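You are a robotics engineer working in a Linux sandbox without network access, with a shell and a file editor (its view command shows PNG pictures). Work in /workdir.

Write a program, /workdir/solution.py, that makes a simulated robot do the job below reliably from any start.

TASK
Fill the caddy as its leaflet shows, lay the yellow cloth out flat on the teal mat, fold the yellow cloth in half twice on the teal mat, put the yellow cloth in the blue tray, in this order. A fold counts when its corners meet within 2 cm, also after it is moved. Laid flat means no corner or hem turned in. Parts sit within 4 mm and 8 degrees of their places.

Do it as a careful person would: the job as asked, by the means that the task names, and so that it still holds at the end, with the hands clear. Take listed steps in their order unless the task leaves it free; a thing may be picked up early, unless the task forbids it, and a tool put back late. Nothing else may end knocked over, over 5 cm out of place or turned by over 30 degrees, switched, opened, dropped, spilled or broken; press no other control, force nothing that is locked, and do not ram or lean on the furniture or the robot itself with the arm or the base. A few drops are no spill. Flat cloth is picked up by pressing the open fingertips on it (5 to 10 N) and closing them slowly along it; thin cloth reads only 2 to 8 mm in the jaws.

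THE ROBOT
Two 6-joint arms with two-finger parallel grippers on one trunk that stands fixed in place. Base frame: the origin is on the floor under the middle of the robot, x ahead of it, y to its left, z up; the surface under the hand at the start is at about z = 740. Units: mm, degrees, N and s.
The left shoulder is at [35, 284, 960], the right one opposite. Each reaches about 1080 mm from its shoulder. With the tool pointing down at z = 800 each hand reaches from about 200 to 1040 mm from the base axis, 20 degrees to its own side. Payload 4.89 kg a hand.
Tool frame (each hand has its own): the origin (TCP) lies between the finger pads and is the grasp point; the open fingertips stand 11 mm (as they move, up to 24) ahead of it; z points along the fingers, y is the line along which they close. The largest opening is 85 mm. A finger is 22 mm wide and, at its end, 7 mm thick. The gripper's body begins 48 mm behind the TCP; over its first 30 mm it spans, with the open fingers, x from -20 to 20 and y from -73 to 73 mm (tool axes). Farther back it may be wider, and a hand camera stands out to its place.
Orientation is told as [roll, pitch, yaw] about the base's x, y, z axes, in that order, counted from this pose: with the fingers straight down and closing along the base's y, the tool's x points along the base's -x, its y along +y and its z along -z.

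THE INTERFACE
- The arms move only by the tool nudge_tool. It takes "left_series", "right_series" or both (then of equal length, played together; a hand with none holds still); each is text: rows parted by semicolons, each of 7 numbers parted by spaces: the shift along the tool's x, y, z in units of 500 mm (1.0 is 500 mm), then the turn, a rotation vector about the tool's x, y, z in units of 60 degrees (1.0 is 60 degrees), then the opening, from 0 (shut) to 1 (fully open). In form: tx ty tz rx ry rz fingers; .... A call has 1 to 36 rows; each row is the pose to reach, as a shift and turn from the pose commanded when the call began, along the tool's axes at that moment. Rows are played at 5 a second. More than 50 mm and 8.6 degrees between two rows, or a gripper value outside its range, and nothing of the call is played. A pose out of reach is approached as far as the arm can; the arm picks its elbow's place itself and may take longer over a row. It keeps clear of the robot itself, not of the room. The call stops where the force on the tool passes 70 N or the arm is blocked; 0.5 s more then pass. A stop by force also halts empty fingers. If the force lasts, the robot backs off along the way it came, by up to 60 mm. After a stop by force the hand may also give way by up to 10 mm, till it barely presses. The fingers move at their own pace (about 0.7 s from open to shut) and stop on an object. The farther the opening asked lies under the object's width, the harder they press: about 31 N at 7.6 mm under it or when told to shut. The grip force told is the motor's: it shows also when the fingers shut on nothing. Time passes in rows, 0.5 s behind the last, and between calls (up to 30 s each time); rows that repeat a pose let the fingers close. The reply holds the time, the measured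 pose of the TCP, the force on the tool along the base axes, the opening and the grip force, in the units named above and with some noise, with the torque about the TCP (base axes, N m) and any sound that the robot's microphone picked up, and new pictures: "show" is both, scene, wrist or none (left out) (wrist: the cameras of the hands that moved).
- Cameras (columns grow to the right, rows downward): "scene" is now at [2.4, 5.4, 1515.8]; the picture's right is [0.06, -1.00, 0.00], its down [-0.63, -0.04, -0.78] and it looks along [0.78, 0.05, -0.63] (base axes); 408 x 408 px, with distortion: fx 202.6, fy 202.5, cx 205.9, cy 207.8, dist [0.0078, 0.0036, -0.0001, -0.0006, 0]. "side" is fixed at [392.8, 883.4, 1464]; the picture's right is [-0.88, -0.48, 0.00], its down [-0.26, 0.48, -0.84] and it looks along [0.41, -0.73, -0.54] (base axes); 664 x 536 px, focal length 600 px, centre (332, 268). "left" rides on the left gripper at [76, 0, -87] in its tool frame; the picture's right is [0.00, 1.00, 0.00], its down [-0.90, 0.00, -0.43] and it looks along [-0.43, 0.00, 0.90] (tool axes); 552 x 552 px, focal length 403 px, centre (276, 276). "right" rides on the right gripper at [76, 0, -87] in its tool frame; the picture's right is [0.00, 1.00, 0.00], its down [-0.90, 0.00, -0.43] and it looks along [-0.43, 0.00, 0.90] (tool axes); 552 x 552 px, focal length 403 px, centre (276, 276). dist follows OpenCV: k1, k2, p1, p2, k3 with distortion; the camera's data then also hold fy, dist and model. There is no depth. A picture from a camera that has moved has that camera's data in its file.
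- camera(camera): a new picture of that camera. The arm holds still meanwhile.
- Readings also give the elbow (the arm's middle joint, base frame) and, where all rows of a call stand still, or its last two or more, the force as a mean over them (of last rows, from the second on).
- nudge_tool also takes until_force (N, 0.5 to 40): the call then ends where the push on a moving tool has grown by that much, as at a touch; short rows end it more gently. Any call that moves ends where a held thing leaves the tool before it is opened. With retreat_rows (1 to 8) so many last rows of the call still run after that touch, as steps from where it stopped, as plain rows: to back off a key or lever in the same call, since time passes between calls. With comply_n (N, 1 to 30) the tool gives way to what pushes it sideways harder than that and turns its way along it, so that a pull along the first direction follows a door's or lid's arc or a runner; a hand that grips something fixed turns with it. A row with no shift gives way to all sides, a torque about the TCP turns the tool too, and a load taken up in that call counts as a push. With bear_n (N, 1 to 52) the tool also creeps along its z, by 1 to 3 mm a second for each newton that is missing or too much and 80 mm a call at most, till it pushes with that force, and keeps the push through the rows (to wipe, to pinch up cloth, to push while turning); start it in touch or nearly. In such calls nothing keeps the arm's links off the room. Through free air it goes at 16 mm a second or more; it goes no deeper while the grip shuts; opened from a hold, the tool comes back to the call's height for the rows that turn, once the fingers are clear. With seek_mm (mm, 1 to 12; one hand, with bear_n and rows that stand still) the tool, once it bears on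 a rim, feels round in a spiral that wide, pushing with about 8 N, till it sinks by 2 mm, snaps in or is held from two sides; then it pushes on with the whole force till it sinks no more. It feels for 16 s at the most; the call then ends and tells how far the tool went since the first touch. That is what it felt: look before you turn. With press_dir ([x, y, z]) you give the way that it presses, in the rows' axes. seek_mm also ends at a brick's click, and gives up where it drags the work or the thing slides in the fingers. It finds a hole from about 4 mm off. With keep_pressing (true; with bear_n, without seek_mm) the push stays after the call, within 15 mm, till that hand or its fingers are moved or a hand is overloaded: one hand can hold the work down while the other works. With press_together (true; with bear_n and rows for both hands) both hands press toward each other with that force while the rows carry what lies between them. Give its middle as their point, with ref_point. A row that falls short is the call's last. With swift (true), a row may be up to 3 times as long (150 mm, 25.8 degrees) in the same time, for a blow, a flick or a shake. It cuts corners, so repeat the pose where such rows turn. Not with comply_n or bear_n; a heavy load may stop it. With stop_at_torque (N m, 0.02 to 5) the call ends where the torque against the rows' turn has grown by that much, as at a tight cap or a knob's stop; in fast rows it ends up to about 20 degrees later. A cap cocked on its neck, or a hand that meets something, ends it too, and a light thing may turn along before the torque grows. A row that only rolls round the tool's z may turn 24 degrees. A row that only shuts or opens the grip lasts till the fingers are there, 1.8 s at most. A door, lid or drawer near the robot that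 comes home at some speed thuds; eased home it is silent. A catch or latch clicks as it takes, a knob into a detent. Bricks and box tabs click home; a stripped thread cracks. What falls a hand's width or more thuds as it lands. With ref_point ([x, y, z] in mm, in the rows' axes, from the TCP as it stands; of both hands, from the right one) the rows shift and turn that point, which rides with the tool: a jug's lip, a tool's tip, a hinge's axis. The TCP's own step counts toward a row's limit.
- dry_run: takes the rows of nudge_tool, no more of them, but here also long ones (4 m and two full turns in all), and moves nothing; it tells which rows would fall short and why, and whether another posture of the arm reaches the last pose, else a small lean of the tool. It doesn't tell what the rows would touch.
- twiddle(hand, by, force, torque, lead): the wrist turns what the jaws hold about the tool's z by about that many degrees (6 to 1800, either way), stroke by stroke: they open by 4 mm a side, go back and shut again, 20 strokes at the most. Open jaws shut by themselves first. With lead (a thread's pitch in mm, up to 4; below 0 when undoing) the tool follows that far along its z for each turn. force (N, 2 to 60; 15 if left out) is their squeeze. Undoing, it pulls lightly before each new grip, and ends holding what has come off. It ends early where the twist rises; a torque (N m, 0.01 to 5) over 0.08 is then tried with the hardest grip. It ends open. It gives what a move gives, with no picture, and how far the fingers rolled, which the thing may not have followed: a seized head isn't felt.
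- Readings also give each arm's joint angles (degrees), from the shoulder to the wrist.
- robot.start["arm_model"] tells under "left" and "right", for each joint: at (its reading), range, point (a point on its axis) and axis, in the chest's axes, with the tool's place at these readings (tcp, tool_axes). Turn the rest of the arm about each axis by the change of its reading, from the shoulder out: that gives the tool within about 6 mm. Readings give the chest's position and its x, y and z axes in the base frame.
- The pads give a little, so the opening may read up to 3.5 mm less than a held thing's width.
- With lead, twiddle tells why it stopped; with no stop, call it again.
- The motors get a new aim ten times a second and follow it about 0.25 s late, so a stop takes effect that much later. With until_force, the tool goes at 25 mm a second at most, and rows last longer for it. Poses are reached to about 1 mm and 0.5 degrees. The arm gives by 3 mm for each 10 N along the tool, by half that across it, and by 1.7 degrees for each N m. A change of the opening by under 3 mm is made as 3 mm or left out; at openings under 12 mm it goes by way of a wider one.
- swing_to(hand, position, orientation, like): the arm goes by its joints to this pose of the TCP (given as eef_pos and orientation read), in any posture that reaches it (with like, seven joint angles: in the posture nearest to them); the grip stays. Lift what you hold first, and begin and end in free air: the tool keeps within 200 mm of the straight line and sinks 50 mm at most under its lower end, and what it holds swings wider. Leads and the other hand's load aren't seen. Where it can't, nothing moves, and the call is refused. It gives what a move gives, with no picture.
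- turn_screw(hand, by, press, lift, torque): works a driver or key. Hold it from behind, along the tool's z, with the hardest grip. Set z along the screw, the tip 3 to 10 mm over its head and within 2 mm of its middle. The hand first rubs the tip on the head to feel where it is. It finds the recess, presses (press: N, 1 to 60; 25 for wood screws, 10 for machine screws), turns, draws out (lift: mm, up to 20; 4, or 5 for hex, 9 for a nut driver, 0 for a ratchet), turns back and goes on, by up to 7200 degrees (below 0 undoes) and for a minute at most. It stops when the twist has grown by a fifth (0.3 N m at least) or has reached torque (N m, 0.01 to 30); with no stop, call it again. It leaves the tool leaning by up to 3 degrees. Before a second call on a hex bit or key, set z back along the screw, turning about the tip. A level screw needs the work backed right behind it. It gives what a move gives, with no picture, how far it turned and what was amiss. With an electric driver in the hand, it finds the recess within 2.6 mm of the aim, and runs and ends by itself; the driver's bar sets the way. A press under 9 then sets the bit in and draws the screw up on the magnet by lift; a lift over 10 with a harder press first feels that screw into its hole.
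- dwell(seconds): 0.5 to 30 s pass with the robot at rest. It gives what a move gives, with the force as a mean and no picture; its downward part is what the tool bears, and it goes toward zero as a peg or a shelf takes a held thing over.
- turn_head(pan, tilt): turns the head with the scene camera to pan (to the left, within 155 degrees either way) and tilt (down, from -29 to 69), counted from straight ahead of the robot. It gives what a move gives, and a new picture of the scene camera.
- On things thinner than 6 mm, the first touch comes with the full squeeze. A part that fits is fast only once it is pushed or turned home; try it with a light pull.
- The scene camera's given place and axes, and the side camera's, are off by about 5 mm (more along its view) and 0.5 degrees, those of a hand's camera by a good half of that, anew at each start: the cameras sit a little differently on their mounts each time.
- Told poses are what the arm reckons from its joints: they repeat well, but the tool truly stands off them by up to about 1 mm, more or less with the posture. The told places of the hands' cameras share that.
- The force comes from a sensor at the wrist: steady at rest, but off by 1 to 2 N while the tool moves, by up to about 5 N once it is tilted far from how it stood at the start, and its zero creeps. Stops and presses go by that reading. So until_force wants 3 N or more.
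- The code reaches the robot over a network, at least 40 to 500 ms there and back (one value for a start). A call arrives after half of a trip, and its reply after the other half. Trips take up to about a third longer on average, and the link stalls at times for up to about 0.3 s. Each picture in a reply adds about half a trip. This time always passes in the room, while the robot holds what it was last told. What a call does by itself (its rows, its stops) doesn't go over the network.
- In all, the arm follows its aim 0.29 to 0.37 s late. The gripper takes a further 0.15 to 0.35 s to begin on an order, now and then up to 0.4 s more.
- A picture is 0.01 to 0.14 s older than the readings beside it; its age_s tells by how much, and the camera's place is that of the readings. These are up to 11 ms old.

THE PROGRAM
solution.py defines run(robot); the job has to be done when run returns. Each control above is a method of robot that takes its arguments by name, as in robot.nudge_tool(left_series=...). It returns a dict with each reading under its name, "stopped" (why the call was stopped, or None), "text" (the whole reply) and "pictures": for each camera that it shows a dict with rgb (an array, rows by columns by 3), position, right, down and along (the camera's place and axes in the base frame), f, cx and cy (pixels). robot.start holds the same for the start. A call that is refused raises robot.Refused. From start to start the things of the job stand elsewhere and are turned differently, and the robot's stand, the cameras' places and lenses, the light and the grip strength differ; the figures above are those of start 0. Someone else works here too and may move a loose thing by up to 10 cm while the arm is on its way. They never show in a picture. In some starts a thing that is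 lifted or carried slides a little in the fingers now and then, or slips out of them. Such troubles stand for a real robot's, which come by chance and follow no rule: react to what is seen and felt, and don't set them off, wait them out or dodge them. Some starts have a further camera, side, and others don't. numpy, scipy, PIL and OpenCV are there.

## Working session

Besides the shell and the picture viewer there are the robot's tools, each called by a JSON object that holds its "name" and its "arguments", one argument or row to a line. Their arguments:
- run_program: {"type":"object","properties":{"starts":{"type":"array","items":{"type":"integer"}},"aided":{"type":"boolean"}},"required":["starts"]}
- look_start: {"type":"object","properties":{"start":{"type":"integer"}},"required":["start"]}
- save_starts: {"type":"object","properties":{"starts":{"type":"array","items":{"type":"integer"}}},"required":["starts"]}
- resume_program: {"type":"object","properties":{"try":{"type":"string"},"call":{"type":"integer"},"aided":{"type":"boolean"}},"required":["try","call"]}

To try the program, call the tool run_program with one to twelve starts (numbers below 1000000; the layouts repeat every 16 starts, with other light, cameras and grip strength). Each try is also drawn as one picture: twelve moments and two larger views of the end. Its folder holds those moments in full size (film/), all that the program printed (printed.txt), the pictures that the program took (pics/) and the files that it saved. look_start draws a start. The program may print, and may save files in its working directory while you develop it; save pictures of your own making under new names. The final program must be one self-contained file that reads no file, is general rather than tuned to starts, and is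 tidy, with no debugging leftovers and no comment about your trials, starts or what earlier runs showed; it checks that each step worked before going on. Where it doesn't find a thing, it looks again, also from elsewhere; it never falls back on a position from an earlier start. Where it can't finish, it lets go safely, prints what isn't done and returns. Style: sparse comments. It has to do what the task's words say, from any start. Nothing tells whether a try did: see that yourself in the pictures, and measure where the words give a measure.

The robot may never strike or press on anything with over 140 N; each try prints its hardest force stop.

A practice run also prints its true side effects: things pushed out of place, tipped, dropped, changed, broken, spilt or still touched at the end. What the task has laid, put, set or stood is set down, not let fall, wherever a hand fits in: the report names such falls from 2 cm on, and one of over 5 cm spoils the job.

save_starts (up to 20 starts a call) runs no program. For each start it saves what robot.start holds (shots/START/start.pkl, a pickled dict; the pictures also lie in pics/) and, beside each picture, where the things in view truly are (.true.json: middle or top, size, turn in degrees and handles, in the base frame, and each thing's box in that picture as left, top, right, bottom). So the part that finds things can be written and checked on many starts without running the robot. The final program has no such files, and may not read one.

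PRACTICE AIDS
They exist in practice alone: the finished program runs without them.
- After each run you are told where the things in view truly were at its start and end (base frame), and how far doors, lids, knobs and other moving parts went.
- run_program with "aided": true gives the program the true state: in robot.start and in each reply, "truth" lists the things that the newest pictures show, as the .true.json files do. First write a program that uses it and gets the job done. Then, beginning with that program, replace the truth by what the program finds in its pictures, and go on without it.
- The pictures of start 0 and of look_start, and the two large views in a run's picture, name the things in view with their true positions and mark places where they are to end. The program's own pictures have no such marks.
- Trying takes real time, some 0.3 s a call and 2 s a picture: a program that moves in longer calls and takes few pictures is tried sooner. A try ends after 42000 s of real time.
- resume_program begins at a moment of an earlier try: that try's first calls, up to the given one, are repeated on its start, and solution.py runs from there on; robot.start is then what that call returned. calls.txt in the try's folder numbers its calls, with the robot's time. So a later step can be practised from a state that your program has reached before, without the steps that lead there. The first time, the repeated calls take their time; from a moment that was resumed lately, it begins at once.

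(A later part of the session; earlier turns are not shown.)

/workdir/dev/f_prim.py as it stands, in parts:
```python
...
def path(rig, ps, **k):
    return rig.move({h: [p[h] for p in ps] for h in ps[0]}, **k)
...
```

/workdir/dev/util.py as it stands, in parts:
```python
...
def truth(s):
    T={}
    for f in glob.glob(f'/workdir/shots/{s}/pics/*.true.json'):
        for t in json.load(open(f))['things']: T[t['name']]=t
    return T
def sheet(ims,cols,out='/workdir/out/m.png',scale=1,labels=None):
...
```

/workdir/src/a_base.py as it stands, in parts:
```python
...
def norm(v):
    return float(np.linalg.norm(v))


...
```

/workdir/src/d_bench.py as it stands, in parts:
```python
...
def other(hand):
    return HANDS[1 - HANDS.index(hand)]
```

```bash
cd /workdir && cat dev/f_common.py | head -70; python3 - <<'E'
import json
for s,ns in ((46,(175,176,177)),(49,(207,268)),(54,(170,224,279,340))):
    for l in open(f'runs/054_start{s}/truth.jsonl'):
        d=json.loads(l)
        if d['n'] in ns: print(s,str({k:v for k,v in d.items() if k not in('truth',)})[:600])
E
```

```text
# ---- development only
import json as _json, traceback as _tb, time as _time, pickle as _pk, re as _re
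_LOG = open("log.txt", "w")
_STATE = {"n": 0, "truth": None, "clock": 0, "robot": None, "side": False}
_T0 = _time.time()
np.set_printoptions(suppress=True, linewidth=400, precision=1)
def true(name):
    return next((t for t in _STATE["truth"] or [] if t["name"] == name), None)
def cloth_truth():
    t = true("yellow cloth")
    if not t: return "?"
    c = np.array(t["own_corners"]); d = lambda i, j: round(norm(c[i] - c[j])); m = _STATE.get("mat", np.zeros(6))
    own = np.c_[own_axes(c, m), c[:, 2] - m[2]].round().astype(int)
    return "T " + " ".join(",".join(map(str, p)) for p in own) + f" o={t['lies_open']} d={d(0, 1)},{d(1, 2)},{d(2, 3)},{d(3, 0)},{d(0, 2)},{d(1, 3)}"
class Late(BaseException): pass
def _draw(show, name):
    m = show.middle; g = np.arange(-230, 230.); mat = _STATE["mat"]
    m = np.clip(m, show.origin + 250, show.origin + 410)
    X, Y = np.meshgrid(m[0] - g, m[1] - g, indexing="ij")
    v = show._views[-1]; im = v.sample(v.rgb, v.project(placed(np.dstack([X, Y, np.full(X.shape, 3.)]), mat))).clip(0, 255).astype(np.uint8)
    px = lambda p: (int(m[1] - p[1] + 230), int(m[0] - p[0] + 230))
    for p, c in zip(show.points[::3], show.cut[::3]): cv2.circle(im, px(p), 0, (255, 0, 255) if c else (0, 0, 0))
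    for c in show.corners: cv2.circle(im, px(c.tip), 7, (255, 0, 0), 1); cv2.putText(im, f"{c.merit:.1f}", px(c.tip + (0, -9)), 0, .5, (255, 0, 0), 1)
    t = true("yellow cloth")
    for k, c in enumerate(t["own_corners"] if t else []):
        c = own_axes(c, mat); cv2.drawMarker(im, px(c), (0, 0, 255), cv2.MARKER_CROSS, 8); cv2.putText(im, str(k), px(c + (0, 18)), 0, .5, (0, 0, 255), 1)
    cv2.imwrite(name, im[..., ::-1], [cv2.IMWRITE_JPEG_QUALITY, 90])
def note(*a, show=None, also=None, eyes=()):
    tag = str(a[0]); extra = ""; n = _STATE["n"]
    if tag.startswith("@@") and _STATE["aided"]:
        for cam in list(eyes) or ["side" if _STATE["side"] else "scene"]:
            rgb = _STATE["robot"].camera(camera=cam)["pictures"][cam]["rgb"]
            cv2.imwrite(f"p_{n:04d}_{cam}.jpg", np.asarray(rgb)[..., ::-1], [cv2.IMWRITE_JPEG_QUALITY, 92])
        extra = cloth_truth()
    elif tag.startswith("@") and not tag.startswith("@@"): extra = cloth_truth()
    line = " ".join(map(str, a))
    if "Traceback" not in line: line = line.replace("\n", " ")
    line = _re.sub(r"np\.float\d+|array|np\.int\d+", "", line); line = _re.sub(r"(\d\.\d\d)\d+", r"\1", line); line = _re.sub(r"(\d)\.(?=[\] ,])", r"\1", line); line = _re.sub(r" +", " ", line).replace("([", "[").replace("])", "]").replace("[ ", "[")
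    print(f"[{n} {_STATE['clock']:.0f}s {_time.time()-_T0:.0f}r]", line, "|", extra, file=_LOG, flush=True)
    if show is not None and show.found: _draw(show, f"o_{n:04d}.jpg")
    if also is not None and also.found: _draw(also, f"o_{n:04d}b.jpg")
    if _time.time() - _T0 > _STATE.get("cap", 1e9) or tag in _STATE.get("until", ()):
        _STATE["cap"] = 1e9; _STATE["until"] = (); raise Late()
_init = Outline.__init__
def _keep(self, bench, views, *a):
    self._views = list(views); _init(self, bench, self._views, *a)
Outline.__init__ = _keep
class Spy:
    def __init__(s, r):
        s._r = r; s.start = r.start; s.Refused = r.Refused; s._t = open("truth.jsonl", "w")
        _STATE.update(truth=r.start.get("truth"), robot=s, side="side" in r.start["pictures"], aided="truth" in r.start)
    def __getattr__(s, name):
        def call(**k):
            r = getattr(s._r, name)(**k); _STATE["n"] += 1
            _STATE["clock"] = r.get("clock", _STATE["clock"])
            rec = {"n": _STATE["n"], "name": name, "opts": {a: b for a, b in k.items() if "series" not in a}, "stopped": r.get("stopped")}
            rec.update({a: b for a, b in r.items() if a.startswith(HANDS) and "joint" not in a and "elbow" not in a})
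            if r.get("pictures"):
                rec["cam"] = {c: np.array(p["position"]).tolist() for c, p in r["pictures"].items()}
                if r.get("truth"): _STATE["truth"] = rec["truth"] = r["truth"]
            rec["say"] = [l for l in r.get("text", "").split("\n") if not l.startswith(("left_", "right_", "chest", "head", "clock", "left joints", "right joints", "taken"))]
            print(_json.dumps(rec, default=float), file=s._t, flush=True)
            return r
        return call
def save_state(bench):
    first = bench.rig.robot.start; _STATE['mat'] = bench.mat
    _pk.dump({"start": {k: first[k] for k in ("arm_model", "chest position")}, "gains": bench.rig.gains, "mounts": bench.rig.mounts, "side": _STATE["side"],
              **{k: getattr(bench, k) for k in ("table", "mat", "caddy", "block", "tray", "edge")}}, open("state.pkl", "wb"))
def resumed(robot, folder, gaps=None):
46 {'n': 175, 'name': 'camera', 'opts': {'camera': 'right'}, 'stopped': None, 'cam': {'right': [462.4, 25.0, 1078.3]}, 'say': []}
46 {'n': 176, 'name': 'nudge_tool', 'opts': {}, 'stopped': None, 'left_eef_pos': [891.8, 285.9, 861.2], 'left_orientation': [-12.2, -9.8, -87.9], 'left_wrist_force': [-0.4, 0.4, -0.7], 'left_ft_torque': [-0.05, -0.03, 0.04], 'left_finger_gap': 9.7, 'left_gripper_force': 20.5, 'right_eef_pos': [498.8, 101.1, 1000.3], 'right_orientation': [-24.9, 0.0, 90.0], 'right_wrist_force': [-1.6, 0.6, -0.7], 'right_ft_torque': [-0.06, -0.27, -0.03], 'right_finger_gap': 85.1, 'right_gripper_force': 0.0, 'say': []}
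46 {'n': 177, 'name': 'nudge_tool', 'opts': {}, 'stopped': None, 'left_eef_pos': [891.9, 286.0, 861.4], 'left_orientation': [-12.1, -9.8, -87.9], 'left_wrist_force': [0.0, 0.3, -1.1], 'left_ft_torque': [-0.04, 0.02, 0.04], 'left_finger_gap': 9.7, 'left_gripper_force': 20.4, 'right_eef_pos': [631.3, 220.8, 853.3], 'right_orientation': [-1.9, -20.3, 7.5], 'right_wrist_force': [-1.6, -0.1, -1.4], 'right_ft_torque': [0.01, -0.31, 0.0], 'right_finger_gap': 12.3, 'right_gripper_force': 0.0, 'right hand out of reach, approached as far as the arm can': 'row 18 (row 18: the arm would meet the other arm; s
49 {'n': 207, 'name': 'nudge_tool', 'opts': {}, 'stopped': None, 'left_eef_pos': [907.7, 200.8, 861.9], 'left_orientation': [-5.8, -10.9, -89.0], 'left_wrist_force': [0.1, 0.1, 0.1], 'left_ft_torque': [0.01, -0.05, -0.01], 'left_finger_gap': 1.6, 'left_gripper_force': 30.8, 'right_eef_pos': [587.2, 164.7, 807.5], 'right_orientation': [-0.5, -21.3, 1.9], 'right_wrist_force': [0.9, -0.4, -1.0], 'right_ft_torque': [0.05, 0.1, 0.02], 'right_finger_gap': 66.4, 'right_gripper_force': 0.1, 'right hand out of reach, approached as far as the arm can': 'row 1 (row 1: the arm would meet the other arm; short
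49 {'n': 268, 'name': 'nudge_tool', 'opts': {}, 'stopped': None, 'left_eef_pos': [920.0, 199.7, 862.6], 'left_orientation': [-3.3, -11.2, -89.3], 'left_wrist_force': [0.2, 0.6, -0.1], 'left_ft_torque': [-0.06, 0.0, 0.01], 'left_finger_gap': 1.6, 'left_gripper_force': 30.2, 'right_eef_pos': [587.9, 162.6, 805.5], 'right_orientation': [-0.8, -21.6, 0.9], 'right_wrist_force': [0.9, -0.6, -0.8], 'right_ft_torque': [0.07, 0.06, 0.04], 'right_finger_gap': 65.9, 'right_gripper_force': 0.1, 'right hand out of reach, approached as far as the arm can': 'row 1 (row 1: the arm would meet the other arm; short
54 {'n': 170, 'name': 'nudge_tool', 'opts': {}, 'stopped': None, 'left_eef_pos': [901.7, 285.1, 863.0], 'left_orientation': [-12.1, -9.8, -88.1], 'left_wrist_force': [0.4, -0.1, -0.2], 'left_ft_torque': [0.0, 0.06, -0.01], 'left_finger_gap': 1.5, 'left_gripper_force': 26.9, 'right_eef_pos': [627.6, 198.5, 847.5], 'right_orientation': [-1.2, -20.6, 4.3], 'right_wrist_force': [-0.7, -0.5, 0.0], 'right_ft_torque': [0.1, -0.05, 0.09], 'right_finger_gap': 12.1, 'right_gripper_force': 0.2, 'right hand out of reach, approached as far as the arm can': 'row 19 (row 19: the arm would meet the other arm; sh
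54 {'n': 224, 'name': 'nudge_tool', 'opts': {}, 'stopped': None, 'left_eef_pos': [919.5, 285.6, 862.0], 'left_orientation': [-6.1, -10.1, -88.6], 'left_wrist_force': [0.1, 0.7, 0.0], 'left_ft_torque': [-0.1, 0.01, 0.01], 'left_finger_gap': 1.5, 'left_gripper_force': 26.3, 'right_eef_pos': [549.6, 161.8, 929.1], 'right_orientation': [-14.1, -9.8, 50.6], 'right_wrist_force': [0.1, -0.1, -0.4], 'right_ft_torque': [0.06, 0.04, 0.05], 'right_finger_gap': 12.1, 'right_gripper_force': 0.0, 'right hand out of reach, approached as far as the arm can': 'row 9 (row 9: the arm would meet the other arm; short
54 {'n': 279, 'name': 'nudge_tool', 'opts': {}, 'stopped': None, 'left_eef_pos': [910.0, 285.1, 862.4], 'left_orientation': [-9.0, -10.1, -88.3], 'left_wrist_force': [0.6, 0.3, -0.7], 'left_ft_torque': [-0.05, 0.09, 0.01], 'left_finger_gap': 1.5, 'left_gripper_force': 26.3, 'right_eef_pos': [545.1, 159.6, 941.3], 'right_orientation': [-15.8, -8.3, 57.4], 'right_wrist_force': [-0.1, -0.4, -0.2], 'right_ft_torque': [0.12, 0.01, 0.07], 'right_finger_gap': 12.1, 'right_gripper_force': 0.1, 'right hand out of reach, approached as far as the arm can': 'row 8 (row 8: the arm would meet the other arm; sh
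54 {'n': 340, 'name': 'nudge_tool', 'opts': {}, 'stopped': None, 'left_eef_pos': [899.1, 285.6, 861.9], 'left_orientation': [-12.1, -9.9, -87.7], 'left_wrist_force': [0.4, 0.3, -0.4], 'left_ft_torque': [-0.07, 0.05, 0.0], 'left_finger_gap': 1.1, 'left_gripper_force': 26.3, 'right_eef_pos': [586.5, 175.2, 799.0], 'right_orientation': [-0.7, -21.6, 1.6], 'right_wrist_force': [-0.4, 0.1, -0.4], 'right_ft_torque': [0.06, -0.02, 0.03], 'right_finger_gap': 66.4, 'right_gripper_force': 0.0, 'right hand out of reach, approached as far as the arm can': 'row 1 (row 1: the arm would meet the other arm; shor
```

```bash
cd /workdir && sed -n '/FILLED/,$p' runs/054_start54/log.txt | sed 's/@//g; s/ [0-9]*r\]/]/; s/ | ?$//; s/ | $//' | grep -vE 'press |pressed|under|scooped' | cut -c1-125 | head -78; python3 - <<'E'
import json
for l in open('runs/054_start54/truth.jsonl'):
    d=json.loads(l)
    if d['n'] in (170,224): print([v for k,v in d.items() if 'reach' in k])
E
```

```text
[120 256s] FILLED
[125 269s] find 2 0.22
[127 273s] hover [178.3 -227.9] [163.4 -268.6] [162 -275] [23.4] 4.04
[133 289s] pinched [162 -275] 110.42 16 6.8
[134 295s] swept (70, 410, 0) [(2.0, [97, -300, 413])]
[135 301s] swept (0, 410, 0) [(2.0, [-294, -44, 413])]
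[136 305s] swept (-100, 120, 0) [(2.0, [-196, -45, 123])]
[137 309s] swept (0, 90, -10) [(2.0, [74, -170, 94])]
[139 315s] trailed 0.5 70.00 False
[140 317s] swept (-20, 15, 0) [(2.0, [95, -170, 21])]
[145 326s] tip 79.01
[149 338s] slid [-106 0] 0.0 None [([-221.2, -123.3, 5.4], [0.8, -0.1, 4 ])]
[152 345s] tip -25.39
[159 359s] clamped [1.5]
[160 361s] swept (-8, 45, 55) [(1.5, [-235, -129, 47])]
[161 365s] swept (0, 410, 0) [(1.5, [-296, -45, 414])]
[162 368s] swept (-100, 120, 0) [(1.5, [-194, -45, 122])]
[163 372s] swept (0, 90, -10) [(1.5, [75, 80, 96])]
[165 377s] trailed 0.71 -27.87 False
[166 379s] swept ((-50.0), (93.02), -15) [(1.5, [124, 80, 98])]
[168 380s] tip 19.15
[169 382s] swept ((46.15), (94.76), -15) [(1.5, [78, 80, 100])]
[170 387s] SETBACK the arm falls short
[179 411s] find 2 0.5
[181 416s] hover [104.6 -29.8] [64.5 -13.3] [63 -14] [18] 42.86
[187 435s] pinched [63 -14] 146.28 31 2.4
[188 441s] swept (70, 410, 0) [(2.4, [6, -55, 413])]
[189 445s] swept (0, 410, 0) [(2.4, [-295, -45, 413])]
[190 448s] swept (-100, 120, 0) [(2.4, [-196, -45, 122])]
[191 452s] swept (0, 90, -10) [(2.4, [75, -170, 96])]
[193 458s] trailed 0.59 86.21 False
[194 460s] swept (-20, 15, 0) [(2.4, [95, -170, 19])]
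[199 470s] tip 85.25
[203 482s] slid [-112.3 0 ] 0.0 None [([-220.6, -141.5, 4.7], [2 , 0.1, 6.7])]
[206 489s] tip -23.76
[213 503s] clamped [1.5]
[214 505s] swept (-8, 45, 55) [(1.5, [-236, -140, 47])]
[215 509s] swept (0, 410, 0) [(1.5, [-296, -45, 413])]
[216 512s] swept (-100, 120, 0) [(1.5, [-196, -44, 123])]
[217 516s] swept (0, 90, -10) [(1.5, [74, 81, 95])]
[219 521s] trailed 0.94 -26.93 False
[220 523s] swept ((-50.0), (92.25), -15) [(1.5, [124, 81, 96])]
[222 524s] tip -1.74
[223 526s] swept ((25.25), (93.94), -15) [(1.5, [99, 80, 99])]
[224 529s] SETBACK the arm falls short
[233 553s] find 2 0.8
[235 558s] hover [135.3 -28.2] [92.2 -24 ] [90 -24] [26.2] 72.65
[242 575s] pinched [90 -24] 124.95 31 2.0
[243 581s] swept (70, 410, 0) [(2.0, [32, -63, 413])]
[244 587s] swept (0, 410, 0) [(2.0, [-295, -46, 412])]
[245 590s] swept (-100, 120, 0) [(2.0, [-195, -45, 123])]
[246 595s] swept (0, 90, -10) [(2.0, [73, -170, 95])]
[248 600s] trailed 0.47 52.0 False
[249 603s] swept (-20, 15, 0) [(2.0, [94, -170, 20])]
[254 612s] tip 56.0
[258 624s] slid [-83 0] 0.0 None [([-221.6, -123 , 5.8], [1.4, -0.4, 4.2])]
[261 631s] tip -24.0
[268 645s] clamped [1.5]
[269 647s] swept (-8, 45, 55) [(1.5, [-236, -117, 48])]
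[270 651s] swept (0, 410, 0) [(1.5, [-294, -44, 413])]
[271 654s] swept (-100, 120, 0) [(1.5, [-194, -46, 123])]
[272 658s] swept (0, 90, -10) [(1.5, [74, 80, 95])]
[274 663s] trailed 0.46 -18.99 False
[275 665s] swept ((-50.0), (92.44), -15) [(1.5, [124, 80, 97])]
[277 666s] tip 9.26
[278 668s] swept ((36.26), (94.03), -15) [(1.5, [88, 80, 99])]
[279 670s] SETBACK the arm falls short
[288 695s] find 2 0.34
[290 699s] hover [60.3 -46.6] [32.8 -13.1] [37 -8] [10.2] 50.44
[296 712s] pinched [37 -8] 127.44 24 3.3
[297 718s] swept (70, 410, 0) [(3.3, [-18, -50, 414])]
[298 724s] swept (0, 410, 0) [(3.3, [-295, -45, 412])]
[299 728s] swept (-100, 120, 0) [(3.3, [-195, -44, 123])]
[300 732s] swept (0, 90, -10) [(3.3, [73, -171, 95])]
[302 738s] trailed 0.5 96.0 False
[303 740s] swept (-20, 15, 0) [(3.3, [93, -171, 20])]
[308 750s] tip 99.19
[312 762s] slid [-126.2 0 ] 0.0 None [([-221 , -149.3, 6.1], [2 , -0.4, 6.4])]
['row 19 (row 19: the arm would meet the other arm; short by 12.0 mm and 4.0 degrees)']
['row 9 (row 9: the arm would meet the other arm; short by 8.0 mm and 3.0 degrees)']
```

```bash
cd /workdir && python3 - <<'E'
import json,glob,numpy as np
out=[];other=[]
for f in sorted(glob.glob('runs/0[45]*_start*/truth.jsonl')):
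    R=[json.loads(l) for l in open(f)]
    last=None
    for i,d in enumerate(R):
        if 'left_eef_pos' not in d: continue
        msg=[v for k,v in d.items() if 'reach' in k]
        for holder,free,sy in (('left','right',284),('right','left',-284)):
            if d[holder+'_finger_gap']<20 and d[holder+'_gripper_force']>5 and d[free+'_gripper_force']<2 and d[holder+'_eef_pos'][0]>750 and d[free+'_eef_pos'][0]<700:
                b=np.array([35,sy]); u=np.array(d[holder+'_eef_pos'][:2])-b; u/=np.linalg.norm(u); w=np.array(d[free+'_eef_pos'][:2])-b
                lat=abs(u[0]*w[1]-u[1]*w[0])
                if 'bear_n' in d['opts'] or msg: out.append((holder,round(lat),bool(msg),f[5:16],d['n']))
                break
        else:
            if msg: other.append((f[5:16],d['n'],msg[0][:110]))
seen=set()
for h in ('left','right'):
    print(h,'ok',sorted({l for hh,l,m,*_ in out if hh==h and not m})[:40])
    print(h,'met',sorted((l,r,n) for hh,l,m,r,n in out if hh==h and m))
print(len(other)); [print(o) for o in other if o[0][:3] in('047','054')]
E
```

```text
left ok [5, 15, 28, 34, 37, 39, 40, 59, 63, 64, 66, 67, 68, 69, 71, 73, 74, 79, 84, 97, 98, 99, 100, 101, 102, 103, 104, 105, 106, 107, 108, 110, 111, 113, 121, 125, 128, 132, 134, 135]
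left met [(16, '042_start26', 731), (17, '042_start26', 732), (17, '042_start26', 734), (35, '042_start26', 888), (43, '047_start40', 425), (63, '054_start49', 204), (65, '042_start29', 186), (65, '054_start46', 177), (66, '054_start49', 205), (66, '054_start49', 207), (67, '054_start49', 265), (68, '042_start21', 818), (68, '054_start49', 268), (69, '054_start49', 266), (86, '054_start54', 170), (94, '042_start30', 443), (95, '047_start38', 227), (96, '042_start30', 556), (105, '041_start3/', 195), (107, '054_start54', 337), (107, '054_start54', 620), (110, '054_start54', 338), (110, '054_start54', 340), (123, '054_start54', 224), (125, '054_start54', 279), (150, '041_start12', 334), (150, '041_start14', 175), (150, '041_start6/', 192), (151, '041_start12', 214), (151, '041_start12', 273)]
right ok [49, 55, 56, 67, 76, 77, 84, 85, 87, 89, 94, 95, 96, 97, 99, 100, 101, 102, 104, 105, 106, 108, 109, 110, 111, 112, 114, 115, 116, 117, 118, 119, 120, 121, 122, 123, 124, 125, 126, 127]
right met [(157, '041_start11', 233), (157, '041_start11', 285), (157, '041_start11', 312), (157, '041_start11', 362), (158, '041_start11', 209), (158, '041_start11', 258), (158, '041_start11', 338), (159, '041_start11', 183), (159, '041_start11', 387), (523, '041_start12', 374), (558, '041_start6/', 214), (571, '041_start12', 354), (709, '041_start12', 157), (733, '041_start12', 139)]
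8
('047_start43', 245, 'row 10 (row 10: joint 4 at its end (1 is at the shoulder); short by 10.0 mm and 0.0 degrees)')
```

```bash
cd /workdir && for r in runs/054_start*; do echo -n "${r##*_}: "; grep -E '@(TRAY|see)' $r/log.txt | sed -E 's/.*@see [0-9.]+ (True|False) (\[[^]]*\]).*/\2/; s/.*@TRAY (\[[^]]*\]).*/T\1/' | tr '\n' ' '; echo; done; ls runs/054_start54/o_05*; sed -n '/^\[5[0-9][0-9] /p' runs/054_start54/log.txt | sed 's/@//g; s/ [0-9]*r\]/]/; s/ | ?$//; s/ | $//' | grep -vE 'press |pressed|under|scooped' | cut -c1-150 | head -32
```

```text
start44: 
start45: [292 304.9] [295.5 298.8] [298 148.6] [150.9 147.2] T[150.3 150.2] 
start46: [296.4 299.3] [298.1 150.3] [152.6 149.1] T[151 148] 
start47: [291.1 298.3] [294.1 299.7] [295.7 299.2] [297 148] [149.9 149.9] T[148.8 151.7] 
start48: [294.4 296.6] [298.3 148.2] [147.7 147.7] T[147.8 149.3] 
start49: [290.9 305 ] [295.2 299.6] [297.1 146.4] [149.9 146.9] T[148.2 150.1] 
start50: [296.6 297.2] [298.1 147.9] [149.8 149.4] T[151 149] 
start51: [295.7 297 ] [298 148.1] [151.2 145.4] T[150.1 150.5] 
start52: [296.3 299.8] [298.2 147 ] [151.1 147.4] T[150.3 148.5] 
start53: [296 297] [298.3 147.6] [151.3 147.9] T[149 148] 
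start54: [295 298.8] [297.4 150.5] [150 151] T[158.6 154 ] [294.9 297.5] [295.3 301 ] [298.9 147.4] [152 146] T[153.8 148 ] 
start55: [294.7 300.4] [298.1 148.5] [149.4 148.2] T[146.5 147.1] 
runs/054_start54/o_0505.jpg
runs/054_start54/o_0515.jpg
runs/054_start54/o_0515b.jpg
runs/054_start54/o_0522.jpg
runs/054_start54/o_0522b.jpg
runs/054_start54/o_0551.jpg
runs/054_start54/o_0563.jpg
runs/054_start54/o_0565.jpg
runs/054_start54/o_0577.jpg
runs/054_start54/o_0585.jpg
runs/054_start54/o_0591.jpg
runs/054_start54/o_0598.jpg
[500 1224s] swept (0, 12.0, 50) [(2.0, [-153, 17, 20]), (2.0, [-149, -95, 19])]
[500 1224s] placed
[505 1232s] see 0.25 True [150 151] [145 142 149 152] [(95, 3, (1.0)), (81, 3, (1.0)), (89, 5, (0.9)), (97, 2, (1.0))]
[505 1232s] FOLD2
[512 1255s] slid [0 0] 180 None [([-91.7, -39.2, -6.2], [-0.3, 0 , 7.3])]
[515 1260s] hem [-71.3] [[-168, 35], [-165, -111]]
[519 1272s] slid [-101 -1.7] -1.02 None [([-174 , -38.1, -6.2], [2.2, 0.7, 7 ])]
[522 1278s] hem [30.3] [[-268, 31], [-272, -113]]
[526 1288s] clamped [2.9]
[527 1289s] swept (-8, 45, 55) [(2.9, [-235, -40, 45])]
[528 1292s] swept (-90, 198.5, 10) [(2.9, [-153, -39, 201])]
[529 1296s] swept (-150, 208.5, 10) [(2.9, [2, -335, 212])]
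[530 1296s] tray [23.6 -0.3 0 -0 0 0 ] (0.76, 0.48)
[531 1298s] swept (-150, 208.5, 10) [(2.9, [25, -336, 212])]
[532 1298s] tray [-23 0.2 0 -0.3 0 0 ] (1.0, 0.37)
[533 1300s] swept (-150, 208.5, 10) [(2.9, [2, -336, 213])]
[534 1300s] tray [-15.6 -0.2 0 0.1 0 0 ] (0.91, 0.42)
[535 1302s] swept (-150, 208.5, 10) [(2.9, [-14, -335, 212])]
[536 1302s] tray [15.6 -0.2 0 0.1 0 0 ] (1.0, 0.43)
[537 1306s] swept (-215, 130.5, 10) [(2.9, [51, -336, 134])]
[538 1311s] swept (0, 12, 40) [(2.9, [-165, -335, 17])]
[551 1342s] find 5 0.26
[551 1342s] TRAY [158.6 154 ]
[551 1342s] SETBACK the layers have shifted
[563 1370s] find 5 0.26
[565 1373s] hover [-35.1 -264.1] [-75.3 -280.3] [-75 -289] [34] 9.35
[571 1392s] pinched [-75 -289] 155.67 0 2.0
[572 1396s] swept (70, 410, 0) [(2.0, [-138, -319, 412])]
[573 1399s] swept (0, 410, 0) [(2.0, [-295, -44, 412])]
[574 1403s] swept (-100, 120, 0) [(2.0, [-197, -47, 123])]
[575 1407s] swept (0, 90, -10) [(2.0, [74, -171, 95])]
[577 1413s] trailed 0.64 72.11 False
```

```bash
cd /workdir && for r in runs/054_start* runs/047_start*; do echo -n "${r##*_}: "; grep -E '@tray' $r/log.txt | sed -E 's/.*@tray \[([^ ]+) ([^ ]+).*\((.*)\).*/\1,\2(\3)/' | tr '\n' ' '; echo; done; for s in 51 55; do sed -n '/FOLD2/,$p' runs/054_start$s/log.txt | sed 's/@//g; s/ [0-9]*r\]/]/; s/ | ?$//; s/ | $//' | grep -E 'hem|clamped' | cut -c1-150; done; python3 - <<'E'
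import sys; sys.path.insert(0,'dev')
from util import *
import glob
ims=['runs/054_start54/o_0551.jpg']+[sorted(glob.glob(f'runs/054_start{s}/o_*.jpg'))[-1] for s in (54,51,55)]
sheet([np.array(Image.open(i))[80:380,80:380] for i in ims],4,scale=1.2,labels=['54 first','54 end','51','55'])
E
```

```text
start44: 
start45: 0.8,-0.1(1.0, 0.43) 
start46: 0.9,-0.1(0.91, 0.43) 
start47: 0.3,-0.4(1.0, 0.41) 
start48: -0.1,0.1(1.0, 0.43) 
start49: 0,0.2(1.0, 0.45) 
start50: 0.5,-0.7(1.0, 0.4) 
start51: 0.2,-0.5(1.0, 0.42) 
start52: 0.9,-0.7(1.0, 0.42) 
start53: -0.1,-0.1(1.0, 0.46) 
start54: 23.6,-0.3(0.76, 0.48) -23,0.2(1.0, 0.37) -15.6,-0.2(0.91, 0.42) 15.6,-0.2(1.0, 0.43) 0.1,0.4(1.0, 0.42) 
start55: 0.4,0.1(1.0, 0.41) 
start32: 1,-0.9(0.97, 0.43) 
start33: 0.2,-0.7(1.0, 0.43) 
start34: 0.8,-1.3(1.0, 0.43) 
start35: 0.6,-0.8(1.0, 0.41) 
start36: 1.2,-0.8(1.0, 0.37) 
start37: 
start38: 0.3,-0.7(1.0, 0.42) 
start39: 0.3,-0.8(1.0, 0.45) 
start40: 0.2,0(1.0, 0.38) -0,-0.1(1.0, 0.45) 
start41: 
start42: -22.5,-0.8(0.80, 0.45) 22.4,0.1(1.0, 0.46) 0.1,-0.3(1.0, 0.41) 
start43: -0.1,-0.2(1.0, 0.41) 
[333 893s] hem [-68] [[-165, 63], [-178, -88]]
[340 914s] hem [28.7] [[-272, 56], [-267, -90]]
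[344 926s] clamped [6.3]
[348 934s] hem [29.6] [[-270, 54], [-269, -86]]
[352 946s] clamped [3.1]
[317 714s] hem [-64.1] [[-172, 64], [-178, -83]]
[324 731s] hem [29] [[-270, 59], [-269, -85]]
[328 740s] clamped [9.6]
[332 747s] hem [28.7] [[-269, 57], [-269, -83]]
[336 757s] clamped [2.9]
```

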